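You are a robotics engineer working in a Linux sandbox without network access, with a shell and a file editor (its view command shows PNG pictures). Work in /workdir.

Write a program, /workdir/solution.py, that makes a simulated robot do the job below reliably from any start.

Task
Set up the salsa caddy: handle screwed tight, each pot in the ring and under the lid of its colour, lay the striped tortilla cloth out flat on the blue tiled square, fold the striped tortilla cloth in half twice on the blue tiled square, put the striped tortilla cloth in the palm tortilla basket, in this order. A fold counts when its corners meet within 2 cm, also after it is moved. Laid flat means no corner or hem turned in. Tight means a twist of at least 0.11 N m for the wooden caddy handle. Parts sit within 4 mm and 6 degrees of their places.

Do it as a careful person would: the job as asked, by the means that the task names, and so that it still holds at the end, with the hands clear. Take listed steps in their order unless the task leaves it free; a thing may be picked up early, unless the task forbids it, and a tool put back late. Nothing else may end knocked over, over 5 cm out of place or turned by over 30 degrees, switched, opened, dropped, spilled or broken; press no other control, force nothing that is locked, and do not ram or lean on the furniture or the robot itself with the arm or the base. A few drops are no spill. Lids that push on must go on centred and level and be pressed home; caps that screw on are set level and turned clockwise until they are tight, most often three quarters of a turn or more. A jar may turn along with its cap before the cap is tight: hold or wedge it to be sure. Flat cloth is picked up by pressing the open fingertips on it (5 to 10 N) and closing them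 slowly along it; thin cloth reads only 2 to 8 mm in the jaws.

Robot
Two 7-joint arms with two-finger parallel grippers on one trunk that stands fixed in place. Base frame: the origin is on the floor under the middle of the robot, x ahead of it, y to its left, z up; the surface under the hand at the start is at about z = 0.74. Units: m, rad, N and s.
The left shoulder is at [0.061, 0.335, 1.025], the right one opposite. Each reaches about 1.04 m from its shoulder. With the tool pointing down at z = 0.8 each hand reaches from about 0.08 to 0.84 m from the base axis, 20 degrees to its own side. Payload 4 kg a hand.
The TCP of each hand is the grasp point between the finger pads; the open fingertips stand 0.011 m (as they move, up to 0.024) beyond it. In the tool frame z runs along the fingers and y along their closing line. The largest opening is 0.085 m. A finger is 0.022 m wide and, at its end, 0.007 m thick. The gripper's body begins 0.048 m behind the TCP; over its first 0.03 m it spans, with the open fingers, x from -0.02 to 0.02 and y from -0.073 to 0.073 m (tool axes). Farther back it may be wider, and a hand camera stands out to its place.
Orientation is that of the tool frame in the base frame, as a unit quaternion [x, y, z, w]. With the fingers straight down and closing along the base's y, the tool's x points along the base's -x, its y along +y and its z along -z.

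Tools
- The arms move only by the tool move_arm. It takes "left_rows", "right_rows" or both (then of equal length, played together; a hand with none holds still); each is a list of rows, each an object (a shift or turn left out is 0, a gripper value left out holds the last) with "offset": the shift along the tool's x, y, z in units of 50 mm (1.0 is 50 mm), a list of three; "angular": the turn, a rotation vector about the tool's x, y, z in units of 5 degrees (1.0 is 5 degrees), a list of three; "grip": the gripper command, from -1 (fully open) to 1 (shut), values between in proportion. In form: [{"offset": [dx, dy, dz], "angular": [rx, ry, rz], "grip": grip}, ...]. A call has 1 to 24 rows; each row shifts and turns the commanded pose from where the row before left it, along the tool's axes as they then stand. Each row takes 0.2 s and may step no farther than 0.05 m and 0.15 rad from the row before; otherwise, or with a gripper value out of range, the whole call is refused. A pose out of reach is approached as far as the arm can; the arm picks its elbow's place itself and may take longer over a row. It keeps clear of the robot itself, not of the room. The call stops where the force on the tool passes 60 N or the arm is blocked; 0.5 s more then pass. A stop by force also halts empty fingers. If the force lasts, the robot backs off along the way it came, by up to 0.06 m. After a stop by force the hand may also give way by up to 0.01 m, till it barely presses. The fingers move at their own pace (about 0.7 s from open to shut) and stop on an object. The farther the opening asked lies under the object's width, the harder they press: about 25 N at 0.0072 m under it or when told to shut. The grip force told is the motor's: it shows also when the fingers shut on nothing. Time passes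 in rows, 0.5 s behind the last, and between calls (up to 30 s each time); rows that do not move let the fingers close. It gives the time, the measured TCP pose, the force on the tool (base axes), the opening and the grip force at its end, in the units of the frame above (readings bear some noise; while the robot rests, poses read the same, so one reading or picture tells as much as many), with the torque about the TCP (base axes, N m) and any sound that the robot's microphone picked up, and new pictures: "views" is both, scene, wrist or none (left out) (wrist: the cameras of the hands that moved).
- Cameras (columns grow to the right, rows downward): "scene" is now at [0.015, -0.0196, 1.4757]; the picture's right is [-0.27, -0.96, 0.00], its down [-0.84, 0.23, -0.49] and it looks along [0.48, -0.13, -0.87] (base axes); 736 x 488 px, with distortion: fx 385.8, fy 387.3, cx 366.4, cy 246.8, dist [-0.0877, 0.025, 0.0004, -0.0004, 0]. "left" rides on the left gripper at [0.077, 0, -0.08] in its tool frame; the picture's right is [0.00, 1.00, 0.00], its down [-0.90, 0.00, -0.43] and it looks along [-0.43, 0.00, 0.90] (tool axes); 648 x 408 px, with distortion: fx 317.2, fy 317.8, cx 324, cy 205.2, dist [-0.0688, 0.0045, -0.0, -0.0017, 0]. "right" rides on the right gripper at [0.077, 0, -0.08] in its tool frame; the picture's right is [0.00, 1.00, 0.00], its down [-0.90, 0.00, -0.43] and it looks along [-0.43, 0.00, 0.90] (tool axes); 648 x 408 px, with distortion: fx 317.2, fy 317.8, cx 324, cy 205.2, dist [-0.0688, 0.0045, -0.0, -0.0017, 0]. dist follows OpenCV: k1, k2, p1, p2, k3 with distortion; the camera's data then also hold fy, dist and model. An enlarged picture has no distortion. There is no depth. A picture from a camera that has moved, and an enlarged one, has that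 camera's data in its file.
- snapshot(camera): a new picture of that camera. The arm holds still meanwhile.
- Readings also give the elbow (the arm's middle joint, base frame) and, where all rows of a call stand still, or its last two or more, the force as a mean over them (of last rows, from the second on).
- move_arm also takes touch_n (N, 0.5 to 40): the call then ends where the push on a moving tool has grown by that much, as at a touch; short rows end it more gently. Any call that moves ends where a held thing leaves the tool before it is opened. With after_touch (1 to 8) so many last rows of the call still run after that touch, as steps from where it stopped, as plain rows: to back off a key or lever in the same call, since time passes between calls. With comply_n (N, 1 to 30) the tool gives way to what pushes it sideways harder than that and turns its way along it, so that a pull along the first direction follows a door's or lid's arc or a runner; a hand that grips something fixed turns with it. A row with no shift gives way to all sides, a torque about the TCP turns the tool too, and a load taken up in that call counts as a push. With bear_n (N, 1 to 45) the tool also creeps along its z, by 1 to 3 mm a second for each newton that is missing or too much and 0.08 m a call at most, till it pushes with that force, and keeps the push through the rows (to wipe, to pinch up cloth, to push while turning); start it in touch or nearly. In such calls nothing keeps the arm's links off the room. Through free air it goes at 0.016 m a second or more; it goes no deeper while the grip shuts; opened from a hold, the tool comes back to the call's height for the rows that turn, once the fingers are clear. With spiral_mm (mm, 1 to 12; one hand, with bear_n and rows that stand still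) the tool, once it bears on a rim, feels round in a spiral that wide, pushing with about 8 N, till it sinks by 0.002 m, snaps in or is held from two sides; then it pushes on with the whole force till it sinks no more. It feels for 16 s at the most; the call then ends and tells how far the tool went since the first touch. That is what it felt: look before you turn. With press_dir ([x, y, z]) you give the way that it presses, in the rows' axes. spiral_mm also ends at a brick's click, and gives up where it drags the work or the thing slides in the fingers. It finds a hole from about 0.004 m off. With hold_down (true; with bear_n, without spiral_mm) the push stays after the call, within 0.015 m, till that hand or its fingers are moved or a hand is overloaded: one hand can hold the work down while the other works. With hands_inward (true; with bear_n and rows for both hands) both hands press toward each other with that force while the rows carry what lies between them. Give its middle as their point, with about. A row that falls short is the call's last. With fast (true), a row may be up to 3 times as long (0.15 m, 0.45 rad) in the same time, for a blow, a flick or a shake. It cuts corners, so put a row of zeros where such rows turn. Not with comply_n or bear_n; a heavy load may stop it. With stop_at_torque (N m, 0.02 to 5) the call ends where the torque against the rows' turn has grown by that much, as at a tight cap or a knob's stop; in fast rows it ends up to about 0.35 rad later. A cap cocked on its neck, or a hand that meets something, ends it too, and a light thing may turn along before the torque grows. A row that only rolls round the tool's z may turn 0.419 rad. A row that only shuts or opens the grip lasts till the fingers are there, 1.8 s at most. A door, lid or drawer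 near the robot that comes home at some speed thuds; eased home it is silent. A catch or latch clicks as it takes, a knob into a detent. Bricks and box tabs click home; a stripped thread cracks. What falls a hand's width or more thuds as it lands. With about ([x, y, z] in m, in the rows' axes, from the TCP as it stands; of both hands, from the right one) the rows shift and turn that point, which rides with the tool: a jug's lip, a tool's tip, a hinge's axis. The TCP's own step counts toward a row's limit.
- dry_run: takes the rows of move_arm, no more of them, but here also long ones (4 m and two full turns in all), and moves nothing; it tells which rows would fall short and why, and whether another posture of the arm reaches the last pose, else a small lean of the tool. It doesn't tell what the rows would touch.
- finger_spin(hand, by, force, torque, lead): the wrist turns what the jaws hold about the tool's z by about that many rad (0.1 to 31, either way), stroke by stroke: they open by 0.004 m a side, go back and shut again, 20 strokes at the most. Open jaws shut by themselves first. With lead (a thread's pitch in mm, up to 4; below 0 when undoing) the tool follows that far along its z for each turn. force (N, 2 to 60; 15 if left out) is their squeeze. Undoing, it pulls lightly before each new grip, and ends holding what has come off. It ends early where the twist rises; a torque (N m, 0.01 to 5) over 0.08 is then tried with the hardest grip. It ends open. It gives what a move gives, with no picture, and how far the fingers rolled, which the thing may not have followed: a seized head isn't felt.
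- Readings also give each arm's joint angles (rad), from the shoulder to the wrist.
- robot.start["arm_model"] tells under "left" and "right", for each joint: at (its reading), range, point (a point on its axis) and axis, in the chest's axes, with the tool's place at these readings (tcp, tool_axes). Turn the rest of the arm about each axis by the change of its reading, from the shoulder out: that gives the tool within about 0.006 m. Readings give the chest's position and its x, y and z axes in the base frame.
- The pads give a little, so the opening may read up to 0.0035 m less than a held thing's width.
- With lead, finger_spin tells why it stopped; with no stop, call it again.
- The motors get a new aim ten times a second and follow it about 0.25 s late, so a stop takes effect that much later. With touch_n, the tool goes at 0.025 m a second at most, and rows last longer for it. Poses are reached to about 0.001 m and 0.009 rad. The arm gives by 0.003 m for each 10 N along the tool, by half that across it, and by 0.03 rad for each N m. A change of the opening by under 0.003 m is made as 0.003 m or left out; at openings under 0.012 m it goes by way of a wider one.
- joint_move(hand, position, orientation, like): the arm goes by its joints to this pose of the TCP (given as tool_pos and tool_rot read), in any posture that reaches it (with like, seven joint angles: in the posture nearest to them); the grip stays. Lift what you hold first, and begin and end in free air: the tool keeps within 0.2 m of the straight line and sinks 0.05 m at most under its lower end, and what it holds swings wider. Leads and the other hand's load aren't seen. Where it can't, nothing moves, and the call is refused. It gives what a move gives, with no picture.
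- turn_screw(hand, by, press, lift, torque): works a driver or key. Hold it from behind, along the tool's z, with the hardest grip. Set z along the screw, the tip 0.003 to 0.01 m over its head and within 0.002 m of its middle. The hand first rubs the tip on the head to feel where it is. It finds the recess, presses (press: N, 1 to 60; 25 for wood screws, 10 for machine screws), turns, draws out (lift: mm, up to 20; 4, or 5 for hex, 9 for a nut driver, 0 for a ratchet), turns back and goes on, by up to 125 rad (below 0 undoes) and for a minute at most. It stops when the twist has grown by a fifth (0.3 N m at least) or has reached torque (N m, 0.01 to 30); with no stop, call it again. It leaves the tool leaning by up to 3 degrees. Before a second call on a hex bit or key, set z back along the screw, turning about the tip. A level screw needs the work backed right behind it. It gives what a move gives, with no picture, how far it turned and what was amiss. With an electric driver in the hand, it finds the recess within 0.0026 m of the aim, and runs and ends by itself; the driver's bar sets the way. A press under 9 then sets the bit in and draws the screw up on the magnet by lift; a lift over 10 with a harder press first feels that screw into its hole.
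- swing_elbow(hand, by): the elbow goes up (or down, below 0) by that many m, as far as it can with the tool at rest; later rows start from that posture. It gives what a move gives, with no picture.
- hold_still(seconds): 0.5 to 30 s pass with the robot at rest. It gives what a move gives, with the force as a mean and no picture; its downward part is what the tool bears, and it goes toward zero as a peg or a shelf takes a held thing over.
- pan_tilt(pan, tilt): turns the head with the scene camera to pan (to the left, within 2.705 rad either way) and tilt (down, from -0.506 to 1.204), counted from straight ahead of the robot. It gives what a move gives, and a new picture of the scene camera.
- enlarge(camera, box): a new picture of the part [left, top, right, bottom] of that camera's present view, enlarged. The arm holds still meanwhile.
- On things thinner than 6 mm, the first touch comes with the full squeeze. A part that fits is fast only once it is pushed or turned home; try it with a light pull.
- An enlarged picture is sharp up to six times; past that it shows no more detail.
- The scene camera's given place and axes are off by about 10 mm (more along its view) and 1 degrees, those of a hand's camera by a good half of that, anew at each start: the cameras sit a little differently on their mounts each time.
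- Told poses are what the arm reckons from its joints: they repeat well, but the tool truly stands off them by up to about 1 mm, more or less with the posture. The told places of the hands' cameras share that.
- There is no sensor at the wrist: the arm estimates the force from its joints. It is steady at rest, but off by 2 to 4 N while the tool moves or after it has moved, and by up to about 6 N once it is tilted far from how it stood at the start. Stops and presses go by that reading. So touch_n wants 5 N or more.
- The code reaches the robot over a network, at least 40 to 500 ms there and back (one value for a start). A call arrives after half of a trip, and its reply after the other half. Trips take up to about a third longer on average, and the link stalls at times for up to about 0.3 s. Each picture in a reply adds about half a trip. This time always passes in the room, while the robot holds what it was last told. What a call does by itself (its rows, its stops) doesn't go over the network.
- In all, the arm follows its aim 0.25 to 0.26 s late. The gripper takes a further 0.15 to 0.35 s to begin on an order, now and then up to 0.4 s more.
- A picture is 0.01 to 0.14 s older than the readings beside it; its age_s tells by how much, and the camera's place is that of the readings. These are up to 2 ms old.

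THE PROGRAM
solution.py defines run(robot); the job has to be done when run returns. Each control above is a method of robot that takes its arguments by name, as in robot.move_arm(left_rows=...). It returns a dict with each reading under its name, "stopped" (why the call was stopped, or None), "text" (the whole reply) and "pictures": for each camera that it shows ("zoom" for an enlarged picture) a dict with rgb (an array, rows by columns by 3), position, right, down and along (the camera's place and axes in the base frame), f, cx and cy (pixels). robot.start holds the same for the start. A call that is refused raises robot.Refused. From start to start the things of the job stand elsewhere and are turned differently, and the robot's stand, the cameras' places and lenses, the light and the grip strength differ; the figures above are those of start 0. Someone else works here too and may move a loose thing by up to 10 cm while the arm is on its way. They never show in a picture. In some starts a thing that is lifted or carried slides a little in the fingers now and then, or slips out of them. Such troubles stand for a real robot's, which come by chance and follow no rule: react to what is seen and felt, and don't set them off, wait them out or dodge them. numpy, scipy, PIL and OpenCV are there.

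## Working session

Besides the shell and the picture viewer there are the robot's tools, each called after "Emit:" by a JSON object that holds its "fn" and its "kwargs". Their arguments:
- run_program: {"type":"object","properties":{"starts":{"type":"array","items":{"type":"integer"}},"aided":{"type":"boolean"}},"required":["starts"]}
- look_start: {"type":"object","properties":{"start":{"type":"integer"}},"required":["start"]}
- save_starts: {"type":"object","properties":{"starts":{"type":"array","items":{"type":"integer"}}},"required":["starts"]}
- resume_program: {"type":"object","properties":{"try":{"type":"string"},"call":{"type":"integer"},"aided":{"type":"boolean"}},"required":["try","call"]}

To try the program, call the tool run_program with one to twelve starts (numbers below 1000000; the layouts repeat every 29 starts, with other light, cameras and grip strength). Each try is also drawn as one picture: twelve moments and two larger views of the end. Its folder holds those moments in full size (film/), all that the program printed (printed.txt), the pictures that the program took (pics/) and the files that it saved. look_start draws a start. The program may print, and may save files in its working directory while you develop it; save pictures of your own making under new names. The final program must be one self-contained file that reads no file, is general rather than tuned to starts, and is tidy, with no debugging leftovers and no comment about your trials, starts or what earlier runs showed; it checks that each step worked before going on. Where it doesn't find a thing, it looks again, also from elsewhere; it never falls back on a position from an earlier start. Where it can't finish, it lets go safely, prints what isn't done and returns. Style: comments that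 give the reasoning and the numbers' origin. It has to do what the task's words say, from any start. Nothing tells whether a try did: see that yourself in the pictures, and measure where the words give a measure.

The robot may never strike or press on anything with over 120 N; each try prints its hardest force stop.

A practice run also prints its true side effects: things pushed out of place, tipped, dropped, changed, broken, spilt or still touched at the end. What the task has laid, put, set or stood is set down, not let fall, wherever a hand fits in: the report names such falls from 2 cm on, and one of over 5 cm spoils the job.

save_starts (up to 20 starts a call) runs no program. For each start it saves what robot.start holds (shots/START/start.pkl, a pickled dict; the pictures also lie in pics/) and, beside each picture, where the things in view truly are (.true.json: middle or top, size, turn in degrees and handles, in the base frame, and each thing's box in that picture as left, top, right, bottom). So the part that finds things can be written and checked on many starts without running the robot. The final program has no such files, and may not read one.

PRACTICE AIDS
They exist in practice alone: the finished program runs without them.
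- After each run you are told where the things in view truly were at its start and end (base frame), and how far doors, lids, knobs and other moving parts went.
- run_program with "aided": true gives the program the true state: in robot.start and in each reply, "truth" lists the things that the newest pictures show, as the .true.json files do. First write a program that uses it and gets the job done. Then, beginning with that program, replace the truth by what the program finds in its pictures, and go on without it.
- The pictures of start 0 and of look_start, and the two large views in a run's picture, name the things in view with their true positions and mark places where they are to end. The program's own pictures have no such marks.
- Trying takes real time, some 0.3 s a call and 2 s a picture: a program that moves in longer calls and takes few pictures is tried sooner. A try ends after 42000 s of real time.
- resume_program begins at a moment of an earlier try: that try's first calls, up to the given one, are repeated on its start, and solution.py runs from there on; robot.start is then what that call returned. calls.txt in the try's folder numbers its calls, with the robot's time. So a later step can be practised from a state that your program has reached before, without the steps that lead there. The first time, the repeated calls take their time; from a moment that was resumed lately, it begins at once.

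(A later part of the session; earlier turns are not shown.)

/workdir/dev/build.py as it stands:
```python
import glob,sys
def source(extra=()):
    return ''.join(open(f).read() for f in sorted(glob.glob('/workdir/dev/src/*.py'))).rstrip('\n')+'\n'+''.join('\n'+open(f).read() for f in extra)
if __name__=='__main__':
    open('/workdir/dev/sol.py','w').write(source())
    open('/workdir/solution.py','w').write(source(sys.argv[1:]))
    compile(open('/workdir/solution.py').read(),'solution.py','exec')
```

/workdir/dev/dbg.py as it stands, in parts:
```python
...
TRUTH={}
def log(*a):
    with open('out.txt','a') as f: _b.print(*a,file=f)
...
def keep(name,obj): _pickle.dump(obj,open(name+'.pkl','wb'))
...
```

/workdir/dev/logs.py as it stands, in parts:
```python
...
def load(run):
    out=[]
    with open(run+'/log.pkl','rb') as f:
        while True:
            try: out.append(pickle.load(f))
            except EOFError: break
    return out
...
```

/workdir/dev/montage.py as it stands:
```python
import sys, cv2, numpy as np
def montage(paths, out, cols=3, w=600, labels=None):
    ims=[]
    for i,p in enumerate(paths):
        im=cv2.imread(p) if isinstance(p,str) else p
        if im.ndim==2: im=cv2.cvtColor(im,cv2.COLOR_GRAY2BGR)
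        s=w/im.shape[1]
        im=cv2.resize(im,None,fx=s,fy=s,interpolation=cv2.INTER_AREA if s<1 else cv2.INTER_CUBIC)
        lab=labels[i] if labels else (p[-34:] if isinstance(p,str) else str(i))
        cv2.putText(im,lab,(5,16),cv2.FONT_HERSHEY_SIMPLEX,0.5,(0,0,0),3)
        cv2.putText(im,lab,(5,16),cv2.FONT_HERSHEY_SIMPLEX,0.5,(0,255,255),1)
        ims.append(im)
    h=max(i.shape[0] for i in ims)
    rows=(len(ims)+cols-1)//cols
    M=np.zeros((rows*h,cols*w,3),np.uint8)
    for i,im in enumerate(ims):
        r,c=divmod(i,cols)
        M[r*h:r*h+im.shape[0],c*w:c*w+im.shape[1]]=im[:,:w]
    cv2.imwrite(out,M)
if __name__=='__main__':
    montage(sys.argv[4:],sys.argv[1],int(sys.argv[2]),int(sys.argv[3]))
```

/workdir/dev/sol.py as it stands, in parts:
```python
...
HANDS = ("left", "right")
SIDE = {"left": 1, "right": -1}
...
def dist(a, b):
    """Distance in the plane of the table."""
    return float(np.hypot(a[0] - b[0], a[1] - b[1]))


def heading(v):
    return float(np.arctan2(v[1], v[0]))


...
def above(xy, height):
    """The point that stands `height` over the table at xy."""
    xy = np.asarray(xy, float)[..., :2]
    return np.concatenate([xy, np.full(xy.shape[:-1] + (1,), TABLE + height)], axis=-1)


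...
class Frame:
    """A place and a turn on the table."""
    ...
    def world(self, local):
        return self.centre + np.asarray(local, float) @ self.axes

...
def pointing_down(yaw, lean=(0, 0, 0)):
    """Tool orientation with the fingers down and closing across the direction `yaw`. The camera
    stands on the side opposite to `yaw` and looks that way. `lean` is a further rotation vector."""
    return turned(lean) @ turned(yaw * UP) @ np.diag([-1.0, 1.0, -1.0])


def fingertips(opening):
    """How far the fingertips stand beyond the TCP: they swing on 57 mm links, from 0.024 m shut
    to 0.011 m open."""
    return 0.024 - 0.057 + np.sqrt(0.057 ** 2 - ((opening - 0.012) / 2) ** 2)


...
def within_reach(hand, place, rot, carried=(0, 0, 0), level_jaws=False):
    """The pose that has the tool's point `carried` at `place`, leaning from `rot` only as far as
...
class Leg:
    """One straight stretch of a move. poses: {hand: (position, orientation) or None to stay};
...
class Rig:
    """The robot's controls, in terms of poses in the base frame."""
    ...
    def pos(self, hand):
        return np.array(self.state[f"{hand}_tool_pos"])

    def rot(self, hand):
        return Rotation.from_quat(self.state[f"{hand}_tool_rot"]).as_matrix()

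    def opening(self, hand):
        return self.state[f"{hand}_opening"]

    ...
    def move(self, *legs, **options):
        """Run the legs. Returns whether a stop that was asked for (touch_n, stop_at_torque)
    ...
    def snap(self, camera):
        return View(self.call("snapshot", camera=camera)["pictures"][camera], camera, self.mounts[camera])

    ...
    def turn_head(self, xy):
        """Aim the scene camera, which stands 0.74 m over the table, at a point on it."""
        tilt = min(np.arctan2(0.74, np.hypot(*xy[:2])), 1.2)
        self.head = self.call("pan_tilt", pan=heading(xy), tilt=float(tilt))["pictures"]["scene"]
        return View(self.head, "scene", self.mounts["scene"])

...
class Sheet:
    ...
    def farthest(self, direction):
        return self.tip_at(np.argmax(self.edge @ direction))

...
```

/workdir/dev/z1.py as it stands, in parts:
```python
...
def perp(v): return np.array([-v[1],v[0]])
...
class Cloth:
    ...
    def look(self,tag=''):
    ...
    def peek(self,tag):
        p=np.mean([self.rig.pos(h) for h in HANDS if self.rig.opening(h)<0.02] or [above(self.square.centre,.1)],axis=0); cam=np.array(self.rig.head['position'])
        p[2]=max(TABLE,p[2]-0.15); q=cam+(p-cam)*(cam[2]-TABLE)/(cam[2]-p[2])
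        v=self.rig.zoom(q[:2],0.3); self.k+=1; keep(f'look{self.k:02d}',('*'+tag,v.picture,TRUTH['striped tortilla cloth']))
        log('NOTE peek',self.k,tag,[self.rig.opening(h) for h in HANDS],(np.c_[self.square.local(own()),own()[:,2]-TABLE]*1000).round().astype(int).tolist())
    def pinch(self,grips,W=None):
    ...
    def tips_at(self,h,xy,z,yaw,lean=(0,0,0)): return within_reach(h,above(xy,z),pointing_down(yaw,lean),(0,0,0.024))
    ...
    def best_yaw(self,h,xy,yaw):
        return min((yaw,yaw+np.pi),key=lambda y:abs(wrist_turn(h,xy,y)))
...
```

View /workdir/view/a.png

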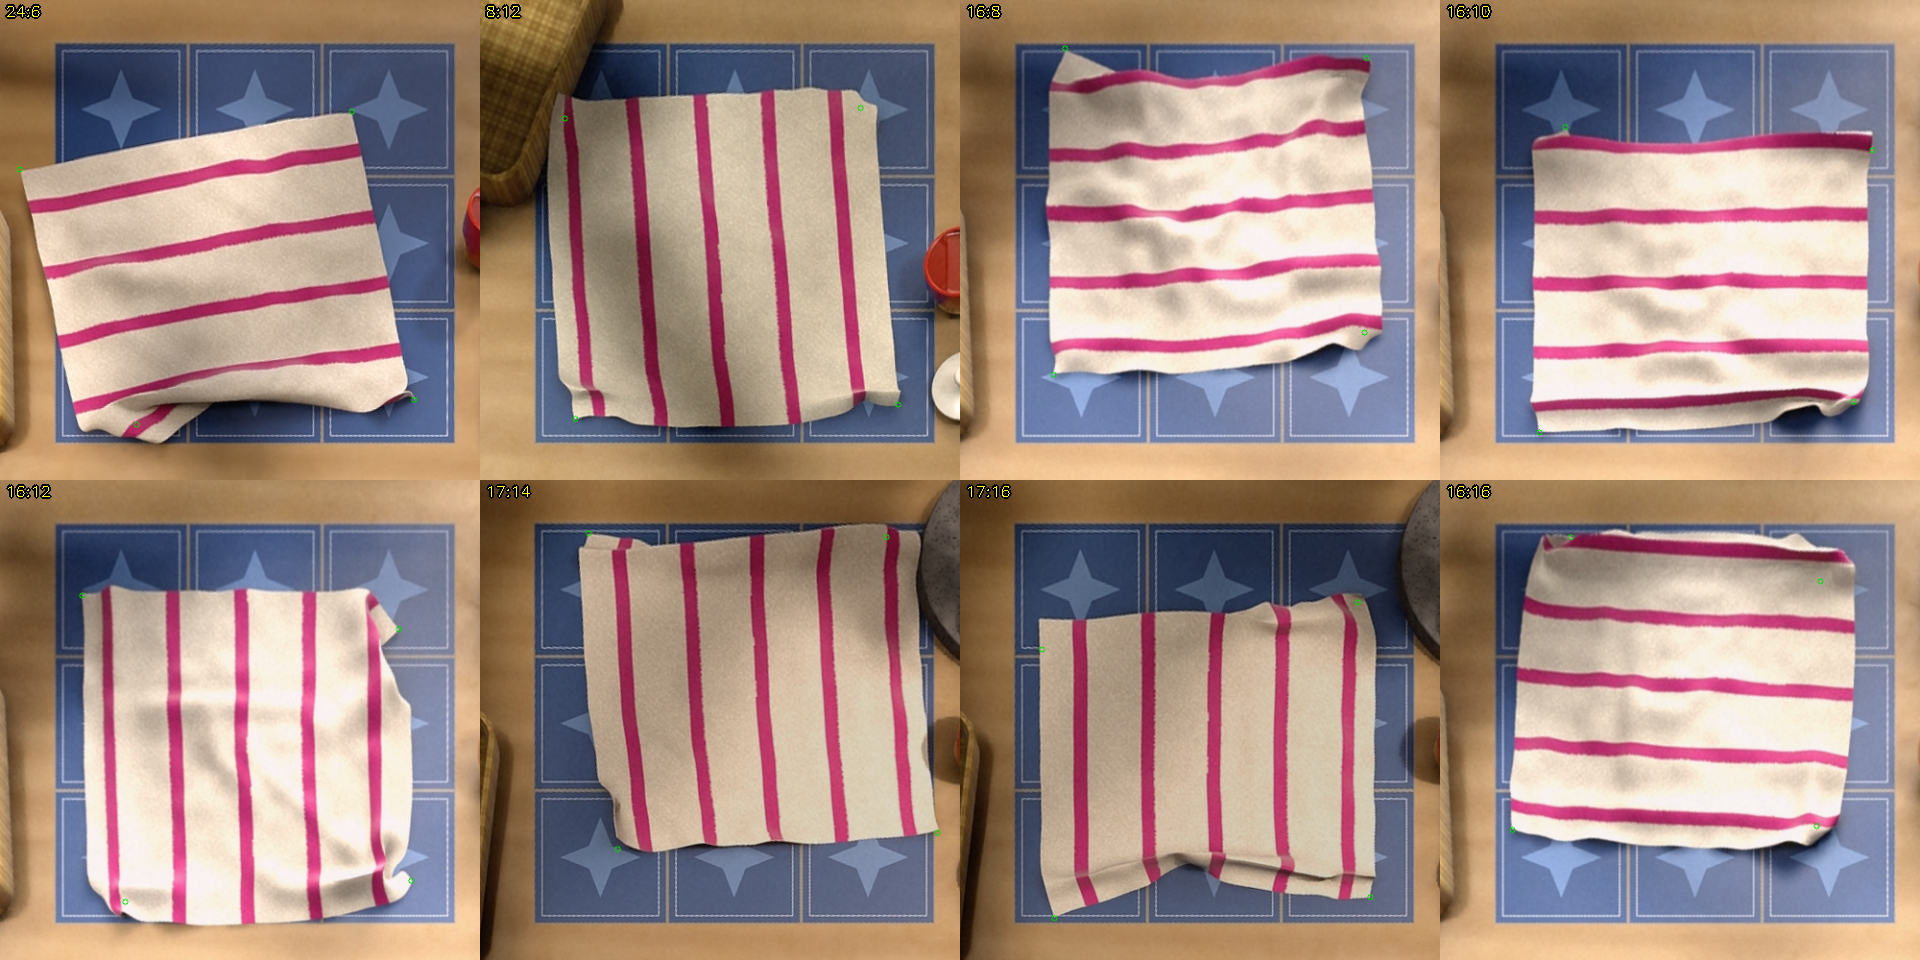

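```bash
cd /workdir/dev; cat > res.py <<'E'
"""python3 res.py RUN : writes resumed.py with that run's calibration"""
import sys,pickle,glob,numpy as np
run='/workdir/runs/'+sys.argv[1]
c,y,m,T=pickle.load(open(run+'/cal.pkl','rb'))
open('/workdir/dev/resumed.py','w').write(f'''def resumed(robot):
    rig=Rig(robot); square=Frame({c.tolist()},{y}); rig.mounts={{k:np.array(v) for k,v in { {k:v.tolist() for k,v in m.items()} }.items()}}
    keep('cal',(square.centre,square.yaw,rig.mounts,TRUTH)); rig.turn_head(square.world((0,0.05)))
    return rig,square
''')
E
python3 res.py 011_start24; cat > z2.py <<'E'
def press_open(rig,hands,W,n=4):
    H=dict.fromkeys(hands)
    try: rig.move(Leg(H,rows=6),Leg(H,opening=(0.004,W),rows=6),Leg(H,rows=2),bear_n=n)
    except Trouble as e: log(e)
def run(robot):
    rig,sq=resumed(robot); c=Cloth(rig,sq,4)
    try:
      way=1
      for W,a,b in ((0.03,0.025,0.012),(0.02,0.02,0.011),(0.03,0.035,0.012)):
        s=c.look('W%.3f'%W); K=lambda x,y:s.farthest(np.array([x,y]))
        T={'left':K(way,1),'right':K(way,-1)}; G={};Y={};E={}
        for h in HANDS:
            t=T[h]; e=max(t.edges,key=lambda e:-SIDE[h]*e[1]); n=perp(e)*np.sign(perp(e)@t.inward)
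            Y[h]=c.best_yaw(h,t.point,heading(n)); G[h]=(t.point+a*e+b*n,pointing_down(Y[h]))
        c.pinch(G,W); [rig.snap(h) for h in HANDS]
        def at(x,z,span): return {h:c.tips_at(h,sq.world((x,SIDE[h]*span/2)),z,np.pi) for h in HANDS}
        span=0.29-2*a-W
        rig.move(Leg({h:c.tips_at(h,G[h][0],0.15,Y[h]) for h in HANDS},0.15),Leg(at(-0.21*way,0.32,span-.02),0.15))
        hit=rig.move(Leg(at(-0.21*way,0.32,0.3),0.025),touch_n=5)
        span=dist(*(rig.pos(h)+0.024*rig.rot(h)[:,2] for h in HANDS)); log('NOTE stretched',hit,round(span,3)); span-=0.01
        rig.move(Leg(at(-0.21*way,0.31,span))); c.peek('taut'); [rig.snap(h) for h in HANDS]
        rig.move(*(Leg(at(way*x,z,span),0.13) for x,z in ((-0.11,0.25),(0.0,0.13),(0.08,0.04),(0.135,0.012),(0.14,0.004))))
        [rig.snap(h) for h in HANDS]
        press_open(rig,HANDS,W+0.005); [rig.snap(h) for h in HANDS]
        way=-way
      c.look('end')
    except Exception: log(_tb.format_exc())
E
python3 build.py dbg.py z1.py resumed.py z2.py
```

```text
(no output)
```

Emit:
{"fn": "resume_program", "kwargs": {"try": "011_start24", "call": 55, "aided": true}}

```text
start 24: the program ran to its end; ended at 256 s after 57 calls; force stops 0; side effects: none; picture: runs/012_start24/film.png
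truly, at the start (base frame, m): stone caddy base middle [0.603, -0.378, 0.756], turned -107.0 degrees; red salsa pot middle [0.461, -0.173, 0.765], turned 123.0 degrees; red pot lid middle [0.323, -0.286, 0.763], turned -90.0 degrees; green salsa pot middle [0.274, -0.446, 0.767], turned -102.0 degrees; green pot lid middle [0.322, -0.364, 0.763], turned -90.0 degrees; white cream pot middle [0.402, -0.365, 0.769], turned -90.0 degrees; white pot lid middle [0.323, -0.208, 0.763], turned -90.0 degrees; wooden caddy handle middle [0.392, -0.443, 0.81], turned -90.0 degrees; striped tortilla cloth middle [0.652, 0.429, 0.758], its own corners [[0.774, 0.419, 0.741], [0.714, 0.461, 0.747], [0.612, 0.415, 0.741], [0.701, 0.394, 0.767]], 20% lying open; blue tiled square top [0.465, 0.03, 0.74], turned 90.0 degrees; tortilla basket top [0.385, 0.345, 0.745], turned -89.0 degrees; palm tortilla basket middle [0.385, 0.345, 0.76], turned -89.0 degrees; purple prep board middle [0.362, -0.322, 0.744], turned -90.0 degrees; caddy leaflet middle [0.848, 0.004, 0.873], turned -97.0 degrees
truly, at the end (base frame, m): stone caddy base middle [0.603, -0.378, 0.756], turned -107.0 degrees; red salsa pot middle [0.461, -0.173, 0.765], turned 123.0 degrees; red pot lid middle [0.323, -0.286, 0.763], turned -90.0 degrees; green salsa pot middle [0.274, -0.446, 0.767], turned -102.0 degrees; green pot lid middle [0.322, -0.364, 0.763], turned -90.0 degrees; white cream pot middle [0.402, -0.365, 0.769], turned -90.0 degrees; white pot lid middle [0.323, -0.208, 0.763], turned -90.0 degrees; wooden caddy handle middle [0.392, -0.443, 0.81], turned -90.0 degrees; striped tortilla cloth middle [0.441, 0.165, 0.75], its own corners [[0.63, 0.214, 0.741], [0.419, 0.211, 0.746], [0.293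, 0.047, 0.741], [0.461, 0.155, 0.741]], 43% lying open; blue tiled square top [0.465, 0.03, 0.74], turned 90.0 degrees; tortilla basket top [0.385, 0.345, 0.745], turned -89.0 degrees; palm tortilla basket middle [0.385, 0.345, 0.76], turned -89.0 degrees; purple prep board middle [0.362, -0.322, 0.744], turned -90.0 degrees
```

```bash
cd /workdir/dev; grep "NOTE" ../runs/012_start24/out.txt | sed 's/np.float64//g; s/array//g; s/NOTE //' | cut -c1-170; cat > pm.py <<'E'
import sys,glob
from montage import montage
cols,w=int(sys.argv[1]),int(sys.argv[2])
P=sorted(glob.glob(f'/workdir/runs/{sys.argv[3]}/pics/*.png'),key=lambda p:int(p.split('/')[-1].split('_')[0]))
P=eval('P['+sys.argv[4]+']')
montage(P,'../view/a.png',cols,w,[p.split('/')[-1][:-4] for p in P])
E
ls ../runs/012_start24/pics | grep png | head -5;  python3 pm.py 5 384 012_start24 1:32
```

```text
var 4 0.022 1
look 1 W0.030 area 0.79 0.83 0.761 [[63, 204, 1], [-159, 102, 9], [-137, -139, 1], [113, -84, 1]]
pinch [('left', 0.0, (0.7656), ([0.6 , 0.56, 4.06])), ('right', 0.0, (0.7648), ([-1.16,  0.16,  3.89]))]
stretched False 0.3
peek 2 taut [0.0, 0.0] [[65, 202, 1], [-159, 103, 9], [-135, -137, 1], [113, -80, 1]]
look 3 W0.020 area 0.78 0.83 0.762 [[65, 202, 1], [-159, 103, 9], [-135, -137, 1], [113, -80, 1]]
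pinch [('left', 0.0019, (0.7658), ([0.45, 1.11, 5.35])), ('right', 0.0, (0.7658), ([-1.06, -1.58,  4.82]))]
stretched False 0.3
peek 4 taut [0.0, 0.0] [[62, 208, 1], [-161, 101, 7], [-133, -132, 1], [112, -79, 1]]
look 5 W0.030 area 0.81 0.84 0.759 [[67, 209, 1], [-162, 110, 6], [-134, -126, 1], [109, -78, 1]]
pinch [('left', 0.0019, (0.766), ([0.64, 0.39, 4.51])), ('right', 0.0, (0.7648), ([-0.15, -0.36,  3.69]))]
stretched False 0.3
peek 6 taut [0.0019, 0.0] [[-192, 162, 288], [-220, 173, 84], [-157, 53, 1], [-191, 124, 75]]
look 7 end area 0.40 0.43 0.78 [[165, 184, 1], [-46, 181, 6], [-172, 17, 1], [-4, 125, 1]]
077_scene.png
079_zoom.png
083_left.png
084_right.png
089_zoom.png
```

View /workdir/view/a.png

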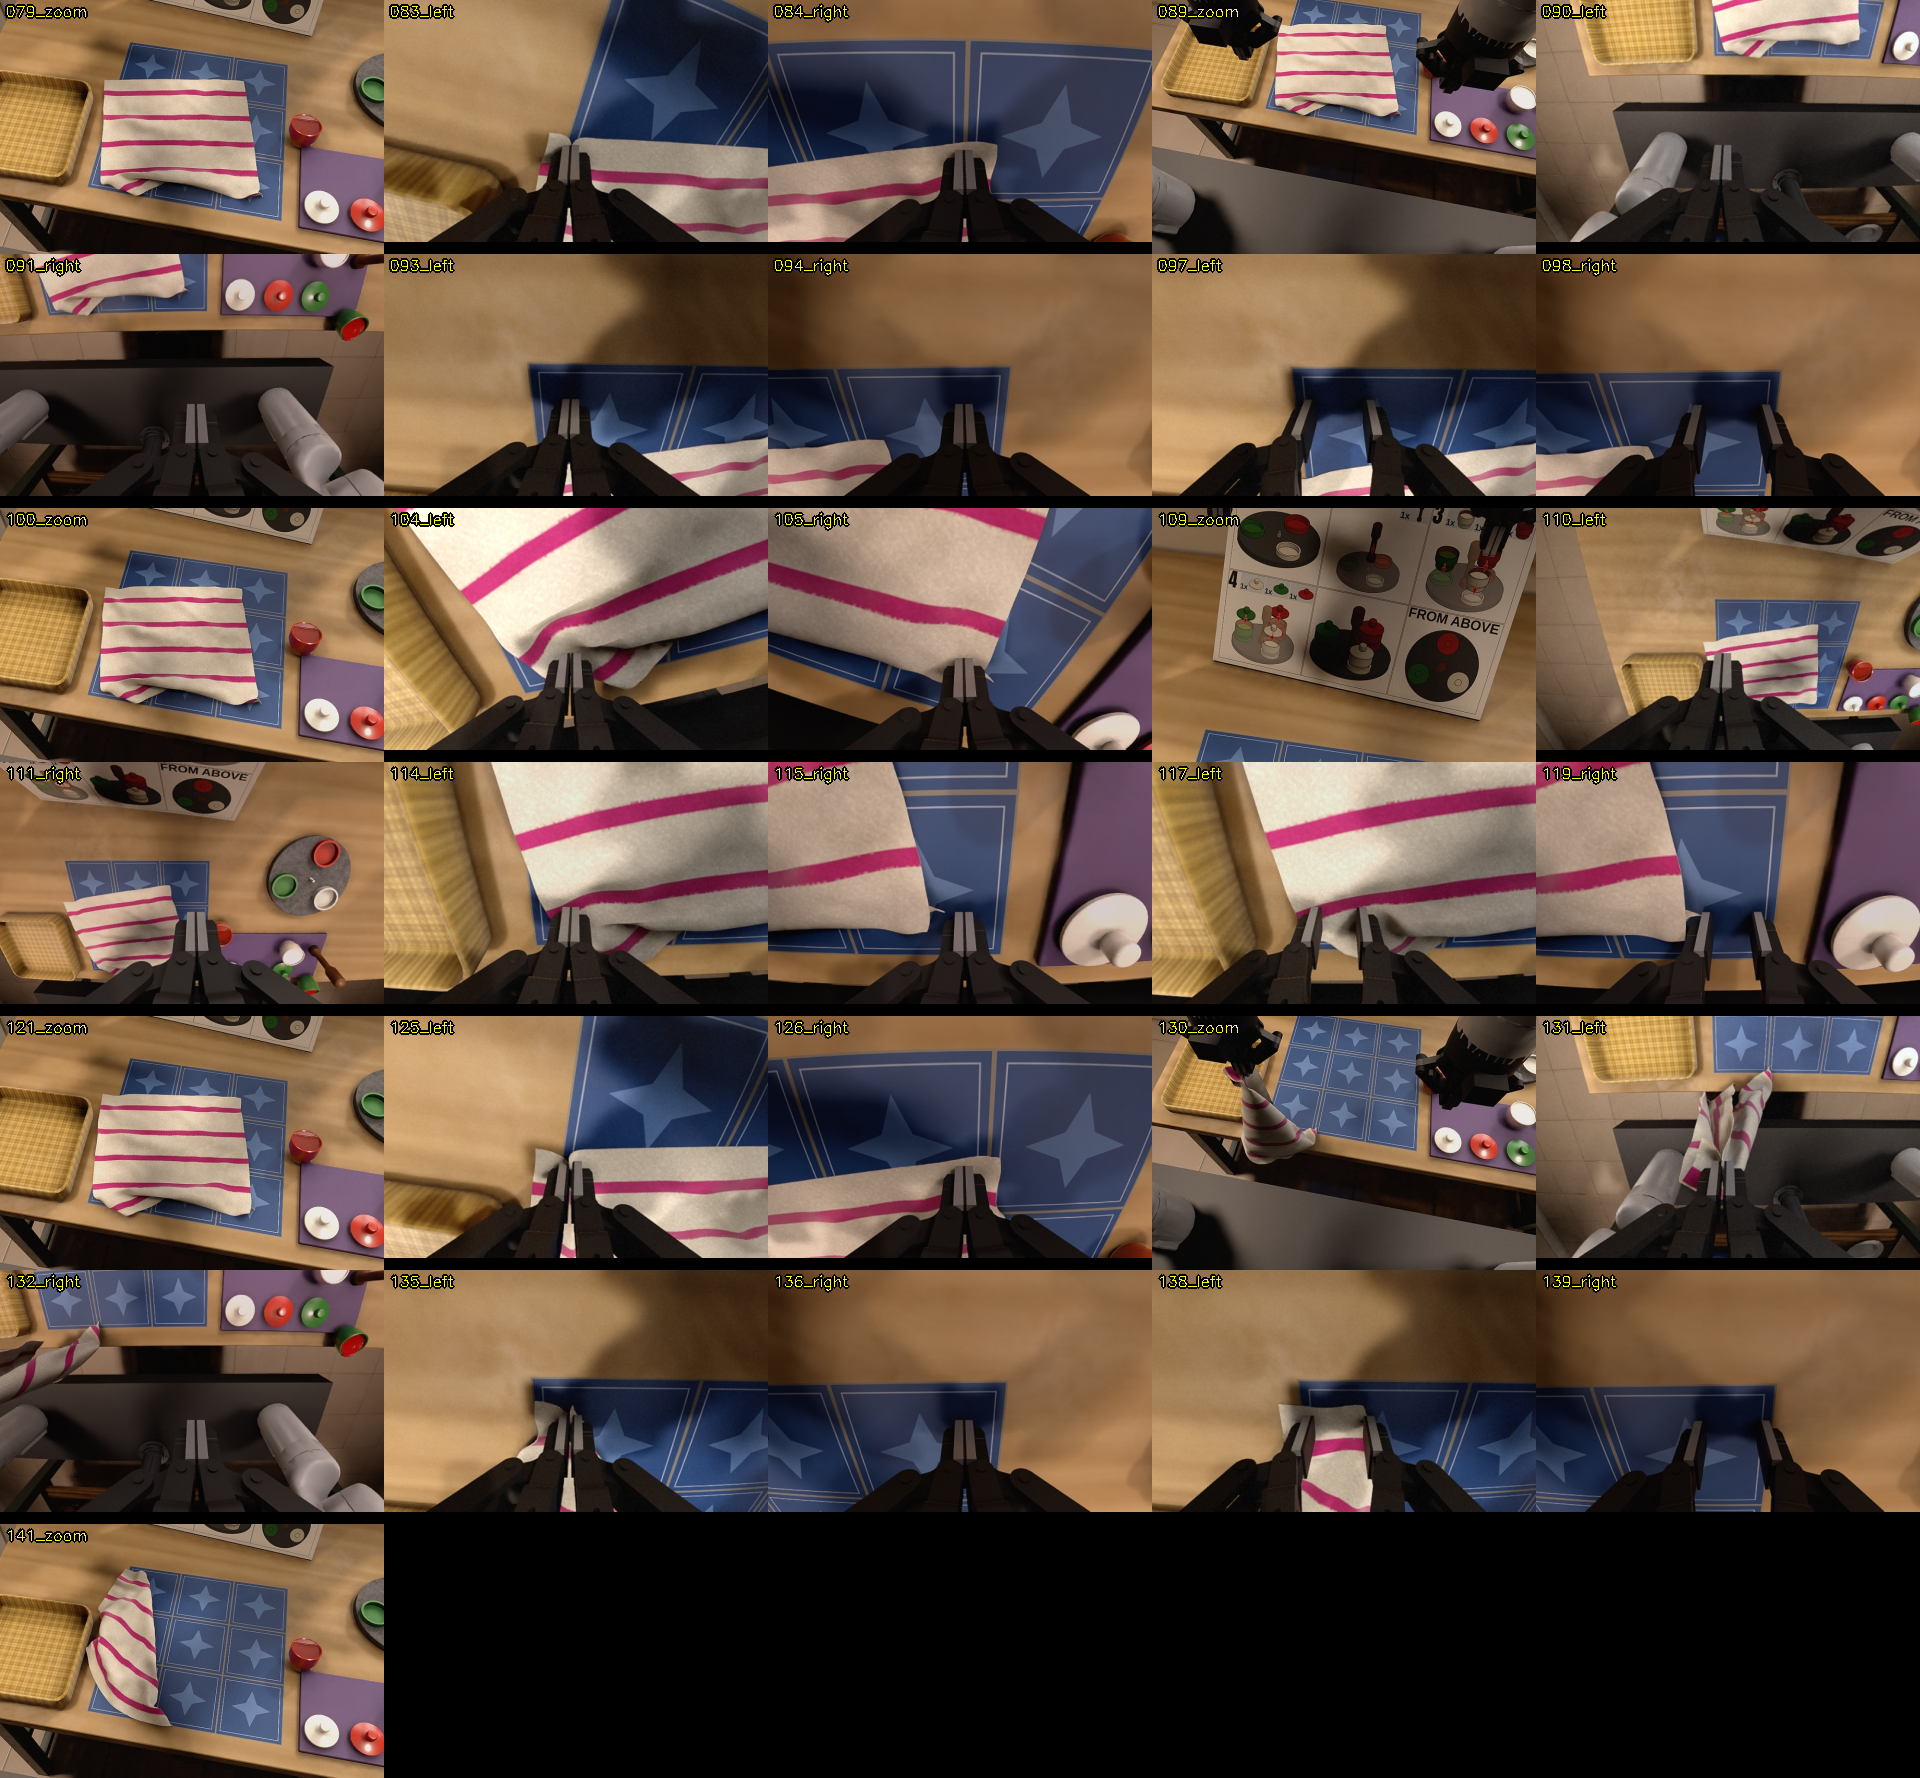

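```bash
cd /workdir/dev; grep "move_arm" ../runs/012_start24/out.txt | cut -c1-50 | awk '{printf "%s %s | ",$3,$4}'; cat > z3.py <<'E'
import os
def press_open(rig,hands,W,n=4):
    H=dict.fromkeys(hands)
    try: rig.move(Leg(H,opening=(0.004,W),rows=6),Leg(H,rows=2),bear_n=n)
    except Trouble as e: log(e)
def run(robot):
    rig,sq=resumed(robot); c=Cloth(rig,sq,4)
    try:
      for W,F,n,b in ((0.04,6,14,.032),(0.04,10,14,.032),(0.04,3,14,.032),(0.055,7,6,.04),(0.055,7,14,.04),(0.04,16,8,.032),(0.04,7,8,.016),(0.055,7,8,.016)):
        s=c.look('W%.3f'%W); K=lambda x,y:s.farthest(np.array([x,y]))
        T={'left':K(1,1),'right':K(1,-1)}; G={};Y={}
        for h in HANDS:
            t=T[h]; e=max(t.edges,key=lambda e:-SIDE[h]*e[1]); nn=perp(e)*np.sign(perp(e)@t.inward)
            G[h]=(t.point+(0.07 if h=='left' else 0.014)*e+b*nn,pointing_down(heading(e)))
        at=lambda z:{h:within_reach(h,above(xy,z),rot,(0,0,fingertips(W)),level_jaws=True) for h,(xy,rot) in G.items()}
        rig.move(Leg(at(0.1),opening=W),Leg(at(0.005),0.15)); H=dict.fromkeys(HANDS)
        rig.move(Leg(H,rows=4),bear_n=F); z0=[(round(rig.pos(h)[2],4),rig.state[h+'_moment']) for h in HANDS]
        try: rig.move(Leg(H,opening=(W,0),rows=n),Leg(H,rows=2),bear_n=F)
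        except Trouble as e: log('NOTE',e)
        log('NOTE test',W,F,n,b,[rig.opening(h) for h in HANDS],z0,[round(rig.pos(h)[2],4) for h in HANDS]); [rig.snap(h) for h in HANDS]
        press_open(rig,HANDS,W)
      c.look('end')
    except Exception: log(_tb.format_exc())
E
python3 build.py dbg.py z1.py resumed.py z3.py
```

```text
t=149.1 real=397 | t=153.1 real=400 | t=159.2 real=414 | t=163.8 real=423 | t=166.9 real=426 | t=168.0 real=427 | t=173.9 real=434 | t=178.4 real=440 | t=182.3 real=444 | t=186.1 real=448 | t=196.4 real=488 | t=201.7 real=501 | t=204.4 real=504 | t=206.1 real=505 | t=212.7 real=514 | t=217.6 real=524 | t=221.5 real=530 | t=226.1 real=534 | t=231.2 real=549 | t=235.9 real=566 | t=239.9 real=582 | t=240.8 real=584 | t=246.6 real=610 | t=251.3 real=630 | t=255.1 real=640 | 
```

Emit:
{"fn": "resume_program", "kwargs": {"try": "011_start24", "call": 55, "aided": true}}

```text
start 24: the program ran to its end; ended at 351 s after 67 calls; force stops 0; side effects: none; picture: runs/013_start24/film.png
truly, at the start (base frame, m): stone caddy base middle [0.603, -0.378, 0.756], turned -107.0 degrees; red salsa pot middle [0.461, -0.173, 0.765], turned 123.0 degrees; red pot lid middle [0.323, -0.286, 0.763], turned -90.0 degrees; green salsa pot middle [0.274, -0.446, 0.767], turned -102.0 degrees; green pot lid middle [0.322, -0.364, 0.763], turned -90.0 degrees; white cream pot middle [0.402, -0.365, 0.769], turned -90.0 degrees; white pot lid middle [0.323, -0.208, 0.763], turned -90.0 degrees; wooden caddy handle middle [0.392, -0.443, 0.81], turned -90.0 degrees; striped tortilla cloth middle [0.652, 0.429, 0.758], its own corners [[0.774, 0.419, 0.741], [0.714, 0.461, 0.747], [0.612, 0.415, 0.741], [0.701, 0.394, 0.767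]], 20% lying open; blue tiled square top [0.465, 0.03, 0.74], turned 90.0 degrees; tortilla basket top [0.385, 0.345, 0.745], turned -89.0 degrees; palm tortilla basket middle [0.385, 0.345, 0.76], turned -89.0 degrees; purple prep board middle [0.362, -0.322, 0.744], turned -90.0 degrees; caddy leaflet middle [0.848, 0.004, 0.873], turned -97.0 degrees
truly, at the end (base frame, m): stone caddy base middle [0.603, -0.378, 0.756], turned -107.0 degrees; red salsa pot middle [0.461, -0.173, 0.765], turned 123.0 degrees; red pot lid middle [0.323, -0.286, 0.763], turned -90.0 degrees; green salsa pot middle [0.274, -0.446, 0.767], turned -102.0 degrees; green pot lid middle [0.322, -0.364, 0.763], turned -90.0 degrees; white cream pot middle [0.402, -0.365, 0.769], turned -90.0 degrees; white pot lid middle [0.323, -0.208, 0.763], turned -90.0 degrees; wooden caddy handle middle [0.392, -0.443, 0.81], turned -90.0 degrees; striped tortilla cloth middle [0.452, 0.061, 0.746], its own corners [[0.569, 0.208, 0.741], [0.337, 0.138, 0.749], [0.381, -0.104, 0.741], [0.559, -0.052, 0.741]], 72% lying open; blue tiled square top [0.465, 0.03, 0.74], turned 90.0 degrees; tortilla basket top [0.385, 0.345, 0.745], turned -89.0 degrees; palm tortilla basket middle [0.385, 0.345, 0.76], turned -89.0 degrees; purple prep board middle [0.362, -0.322, 0.744], turned -90.0 degrees
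```

```bash
cd /workdir/dev; grep "NOTE\|Error\|Trouble" ../runs/013_start24/out.txt | sed 's/np.float64//g; s/array//g; s/NOTE //' | cut -c1-170; python3 pm.py 6 320 013_start24 1:32
```

```text
var 4 0.022 1
look 1 W0.040 area 0.79 0.83 0.761 [[63, 204, 1], [-159, 102, 9], [-137, -139, 1], [113, -84, 1]]
test 0.04 6 14 0.032 [0.0019, 0.0019] [((0.7642), [-0.01, 0.07, 0.11]), ((0.7634), [0.01, -0.07, 0.05])] [(0.7658), (0.7649)]
look 2 W0.040 area 0.78 0.81 0.761 [[64, 203, 1], [-155, 103, 9], [-130, -138, 1], [109, -85, 1]]
test 0.04 10 14 0.032 [0.003, 0.0027] [((0.764), [-0.16, 0.2, -0.06]), ((0.7631), [-0.04, 0.06, -0.13])] [(0.766), (0.7648)]
look 3 W0.040 area 0.78 0.82 0.761 [[68, 203, 1], [-153, 103, 9], [-123, -139, 1], [109, -85, 1]]
test 0.04 3 14 0.032 [0.0019, 0.0019] [((0.7641), [-0.32, 0.02, -0.09]), ((0.7636), [0.06, 0.0, -0.1])] [(0.766), (0.7652)]
look 4 W0.055 area 0.78 0.81 0.761 [[72, 205, 1], [-153, 103, 9], [-120, -136, 1], [107, -86, 1]]
test 0.055 7 6 0.04 [0.0019, 0.0027] [((0.7616), [-0.28, 0.08, 0.01]), ((0.7608), [-0.14, -0.16, -0.22])] [(0.7657), (0.7648)]
look 5 W0.055 area 0.74 0.78 0.763 [[81, 201, 1], [-140, 104, 9], [-88, -138, 1], [105, -86, 1]]
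test 0.055 7 14 0.04 [0.0023, 0.003] [((0.7618), [-0.03, -0.03, 0.09]), ((0.7605), [-0.24, -0.05, 0.01])] [(0.7658), (0.7649)]
look 6 W0.040 area 0.72 0.76 0.763 [[89, 184, 1], [-138, 106, 9], [-89, -134, 1], [104, -84, 1]]
test 0.04 16 8 0.032 [0.0068, 0.0076] [((0.7637), [-0.22, 0.3, 0.07]), ((0.763), [-0.08, 0.25, -0.04])] [(0.7658), (0.7652)]
look 7 W0.040 area 0.72 0.76 0.763 [[91, 186, 1], [-138, 106, 9], [-86, -136, 1], [104, -83, 1]]
test 0.04 7 8 0.016 [0.0019, 0.0023] [((0.7639), [-0.07, 0.32, 0.26]), ((0.7633), [-0.01, -0.02, 0.06])] [(0.7662), (0.7649)]
look 8 W0.055 area 0.71 0.75 0.763 [[93, 185, 1], [-138, 106, 9], [-86, -136, 1], [110, -81, 1]]
test 0.055 7 8 0.016 [0.0019, 0.0023] [((0.7611), [-0.12, 0.48, 0.09]), ((0.7602), [-0.09, 0.37, -0.07])] [(0.7656), (0.7647)]
look 9 end area 0.69 0.72 0.768 [[104, 178, 1], [-128, 108, 9], [-84, -134, 1], [94, -82, 1]]
```

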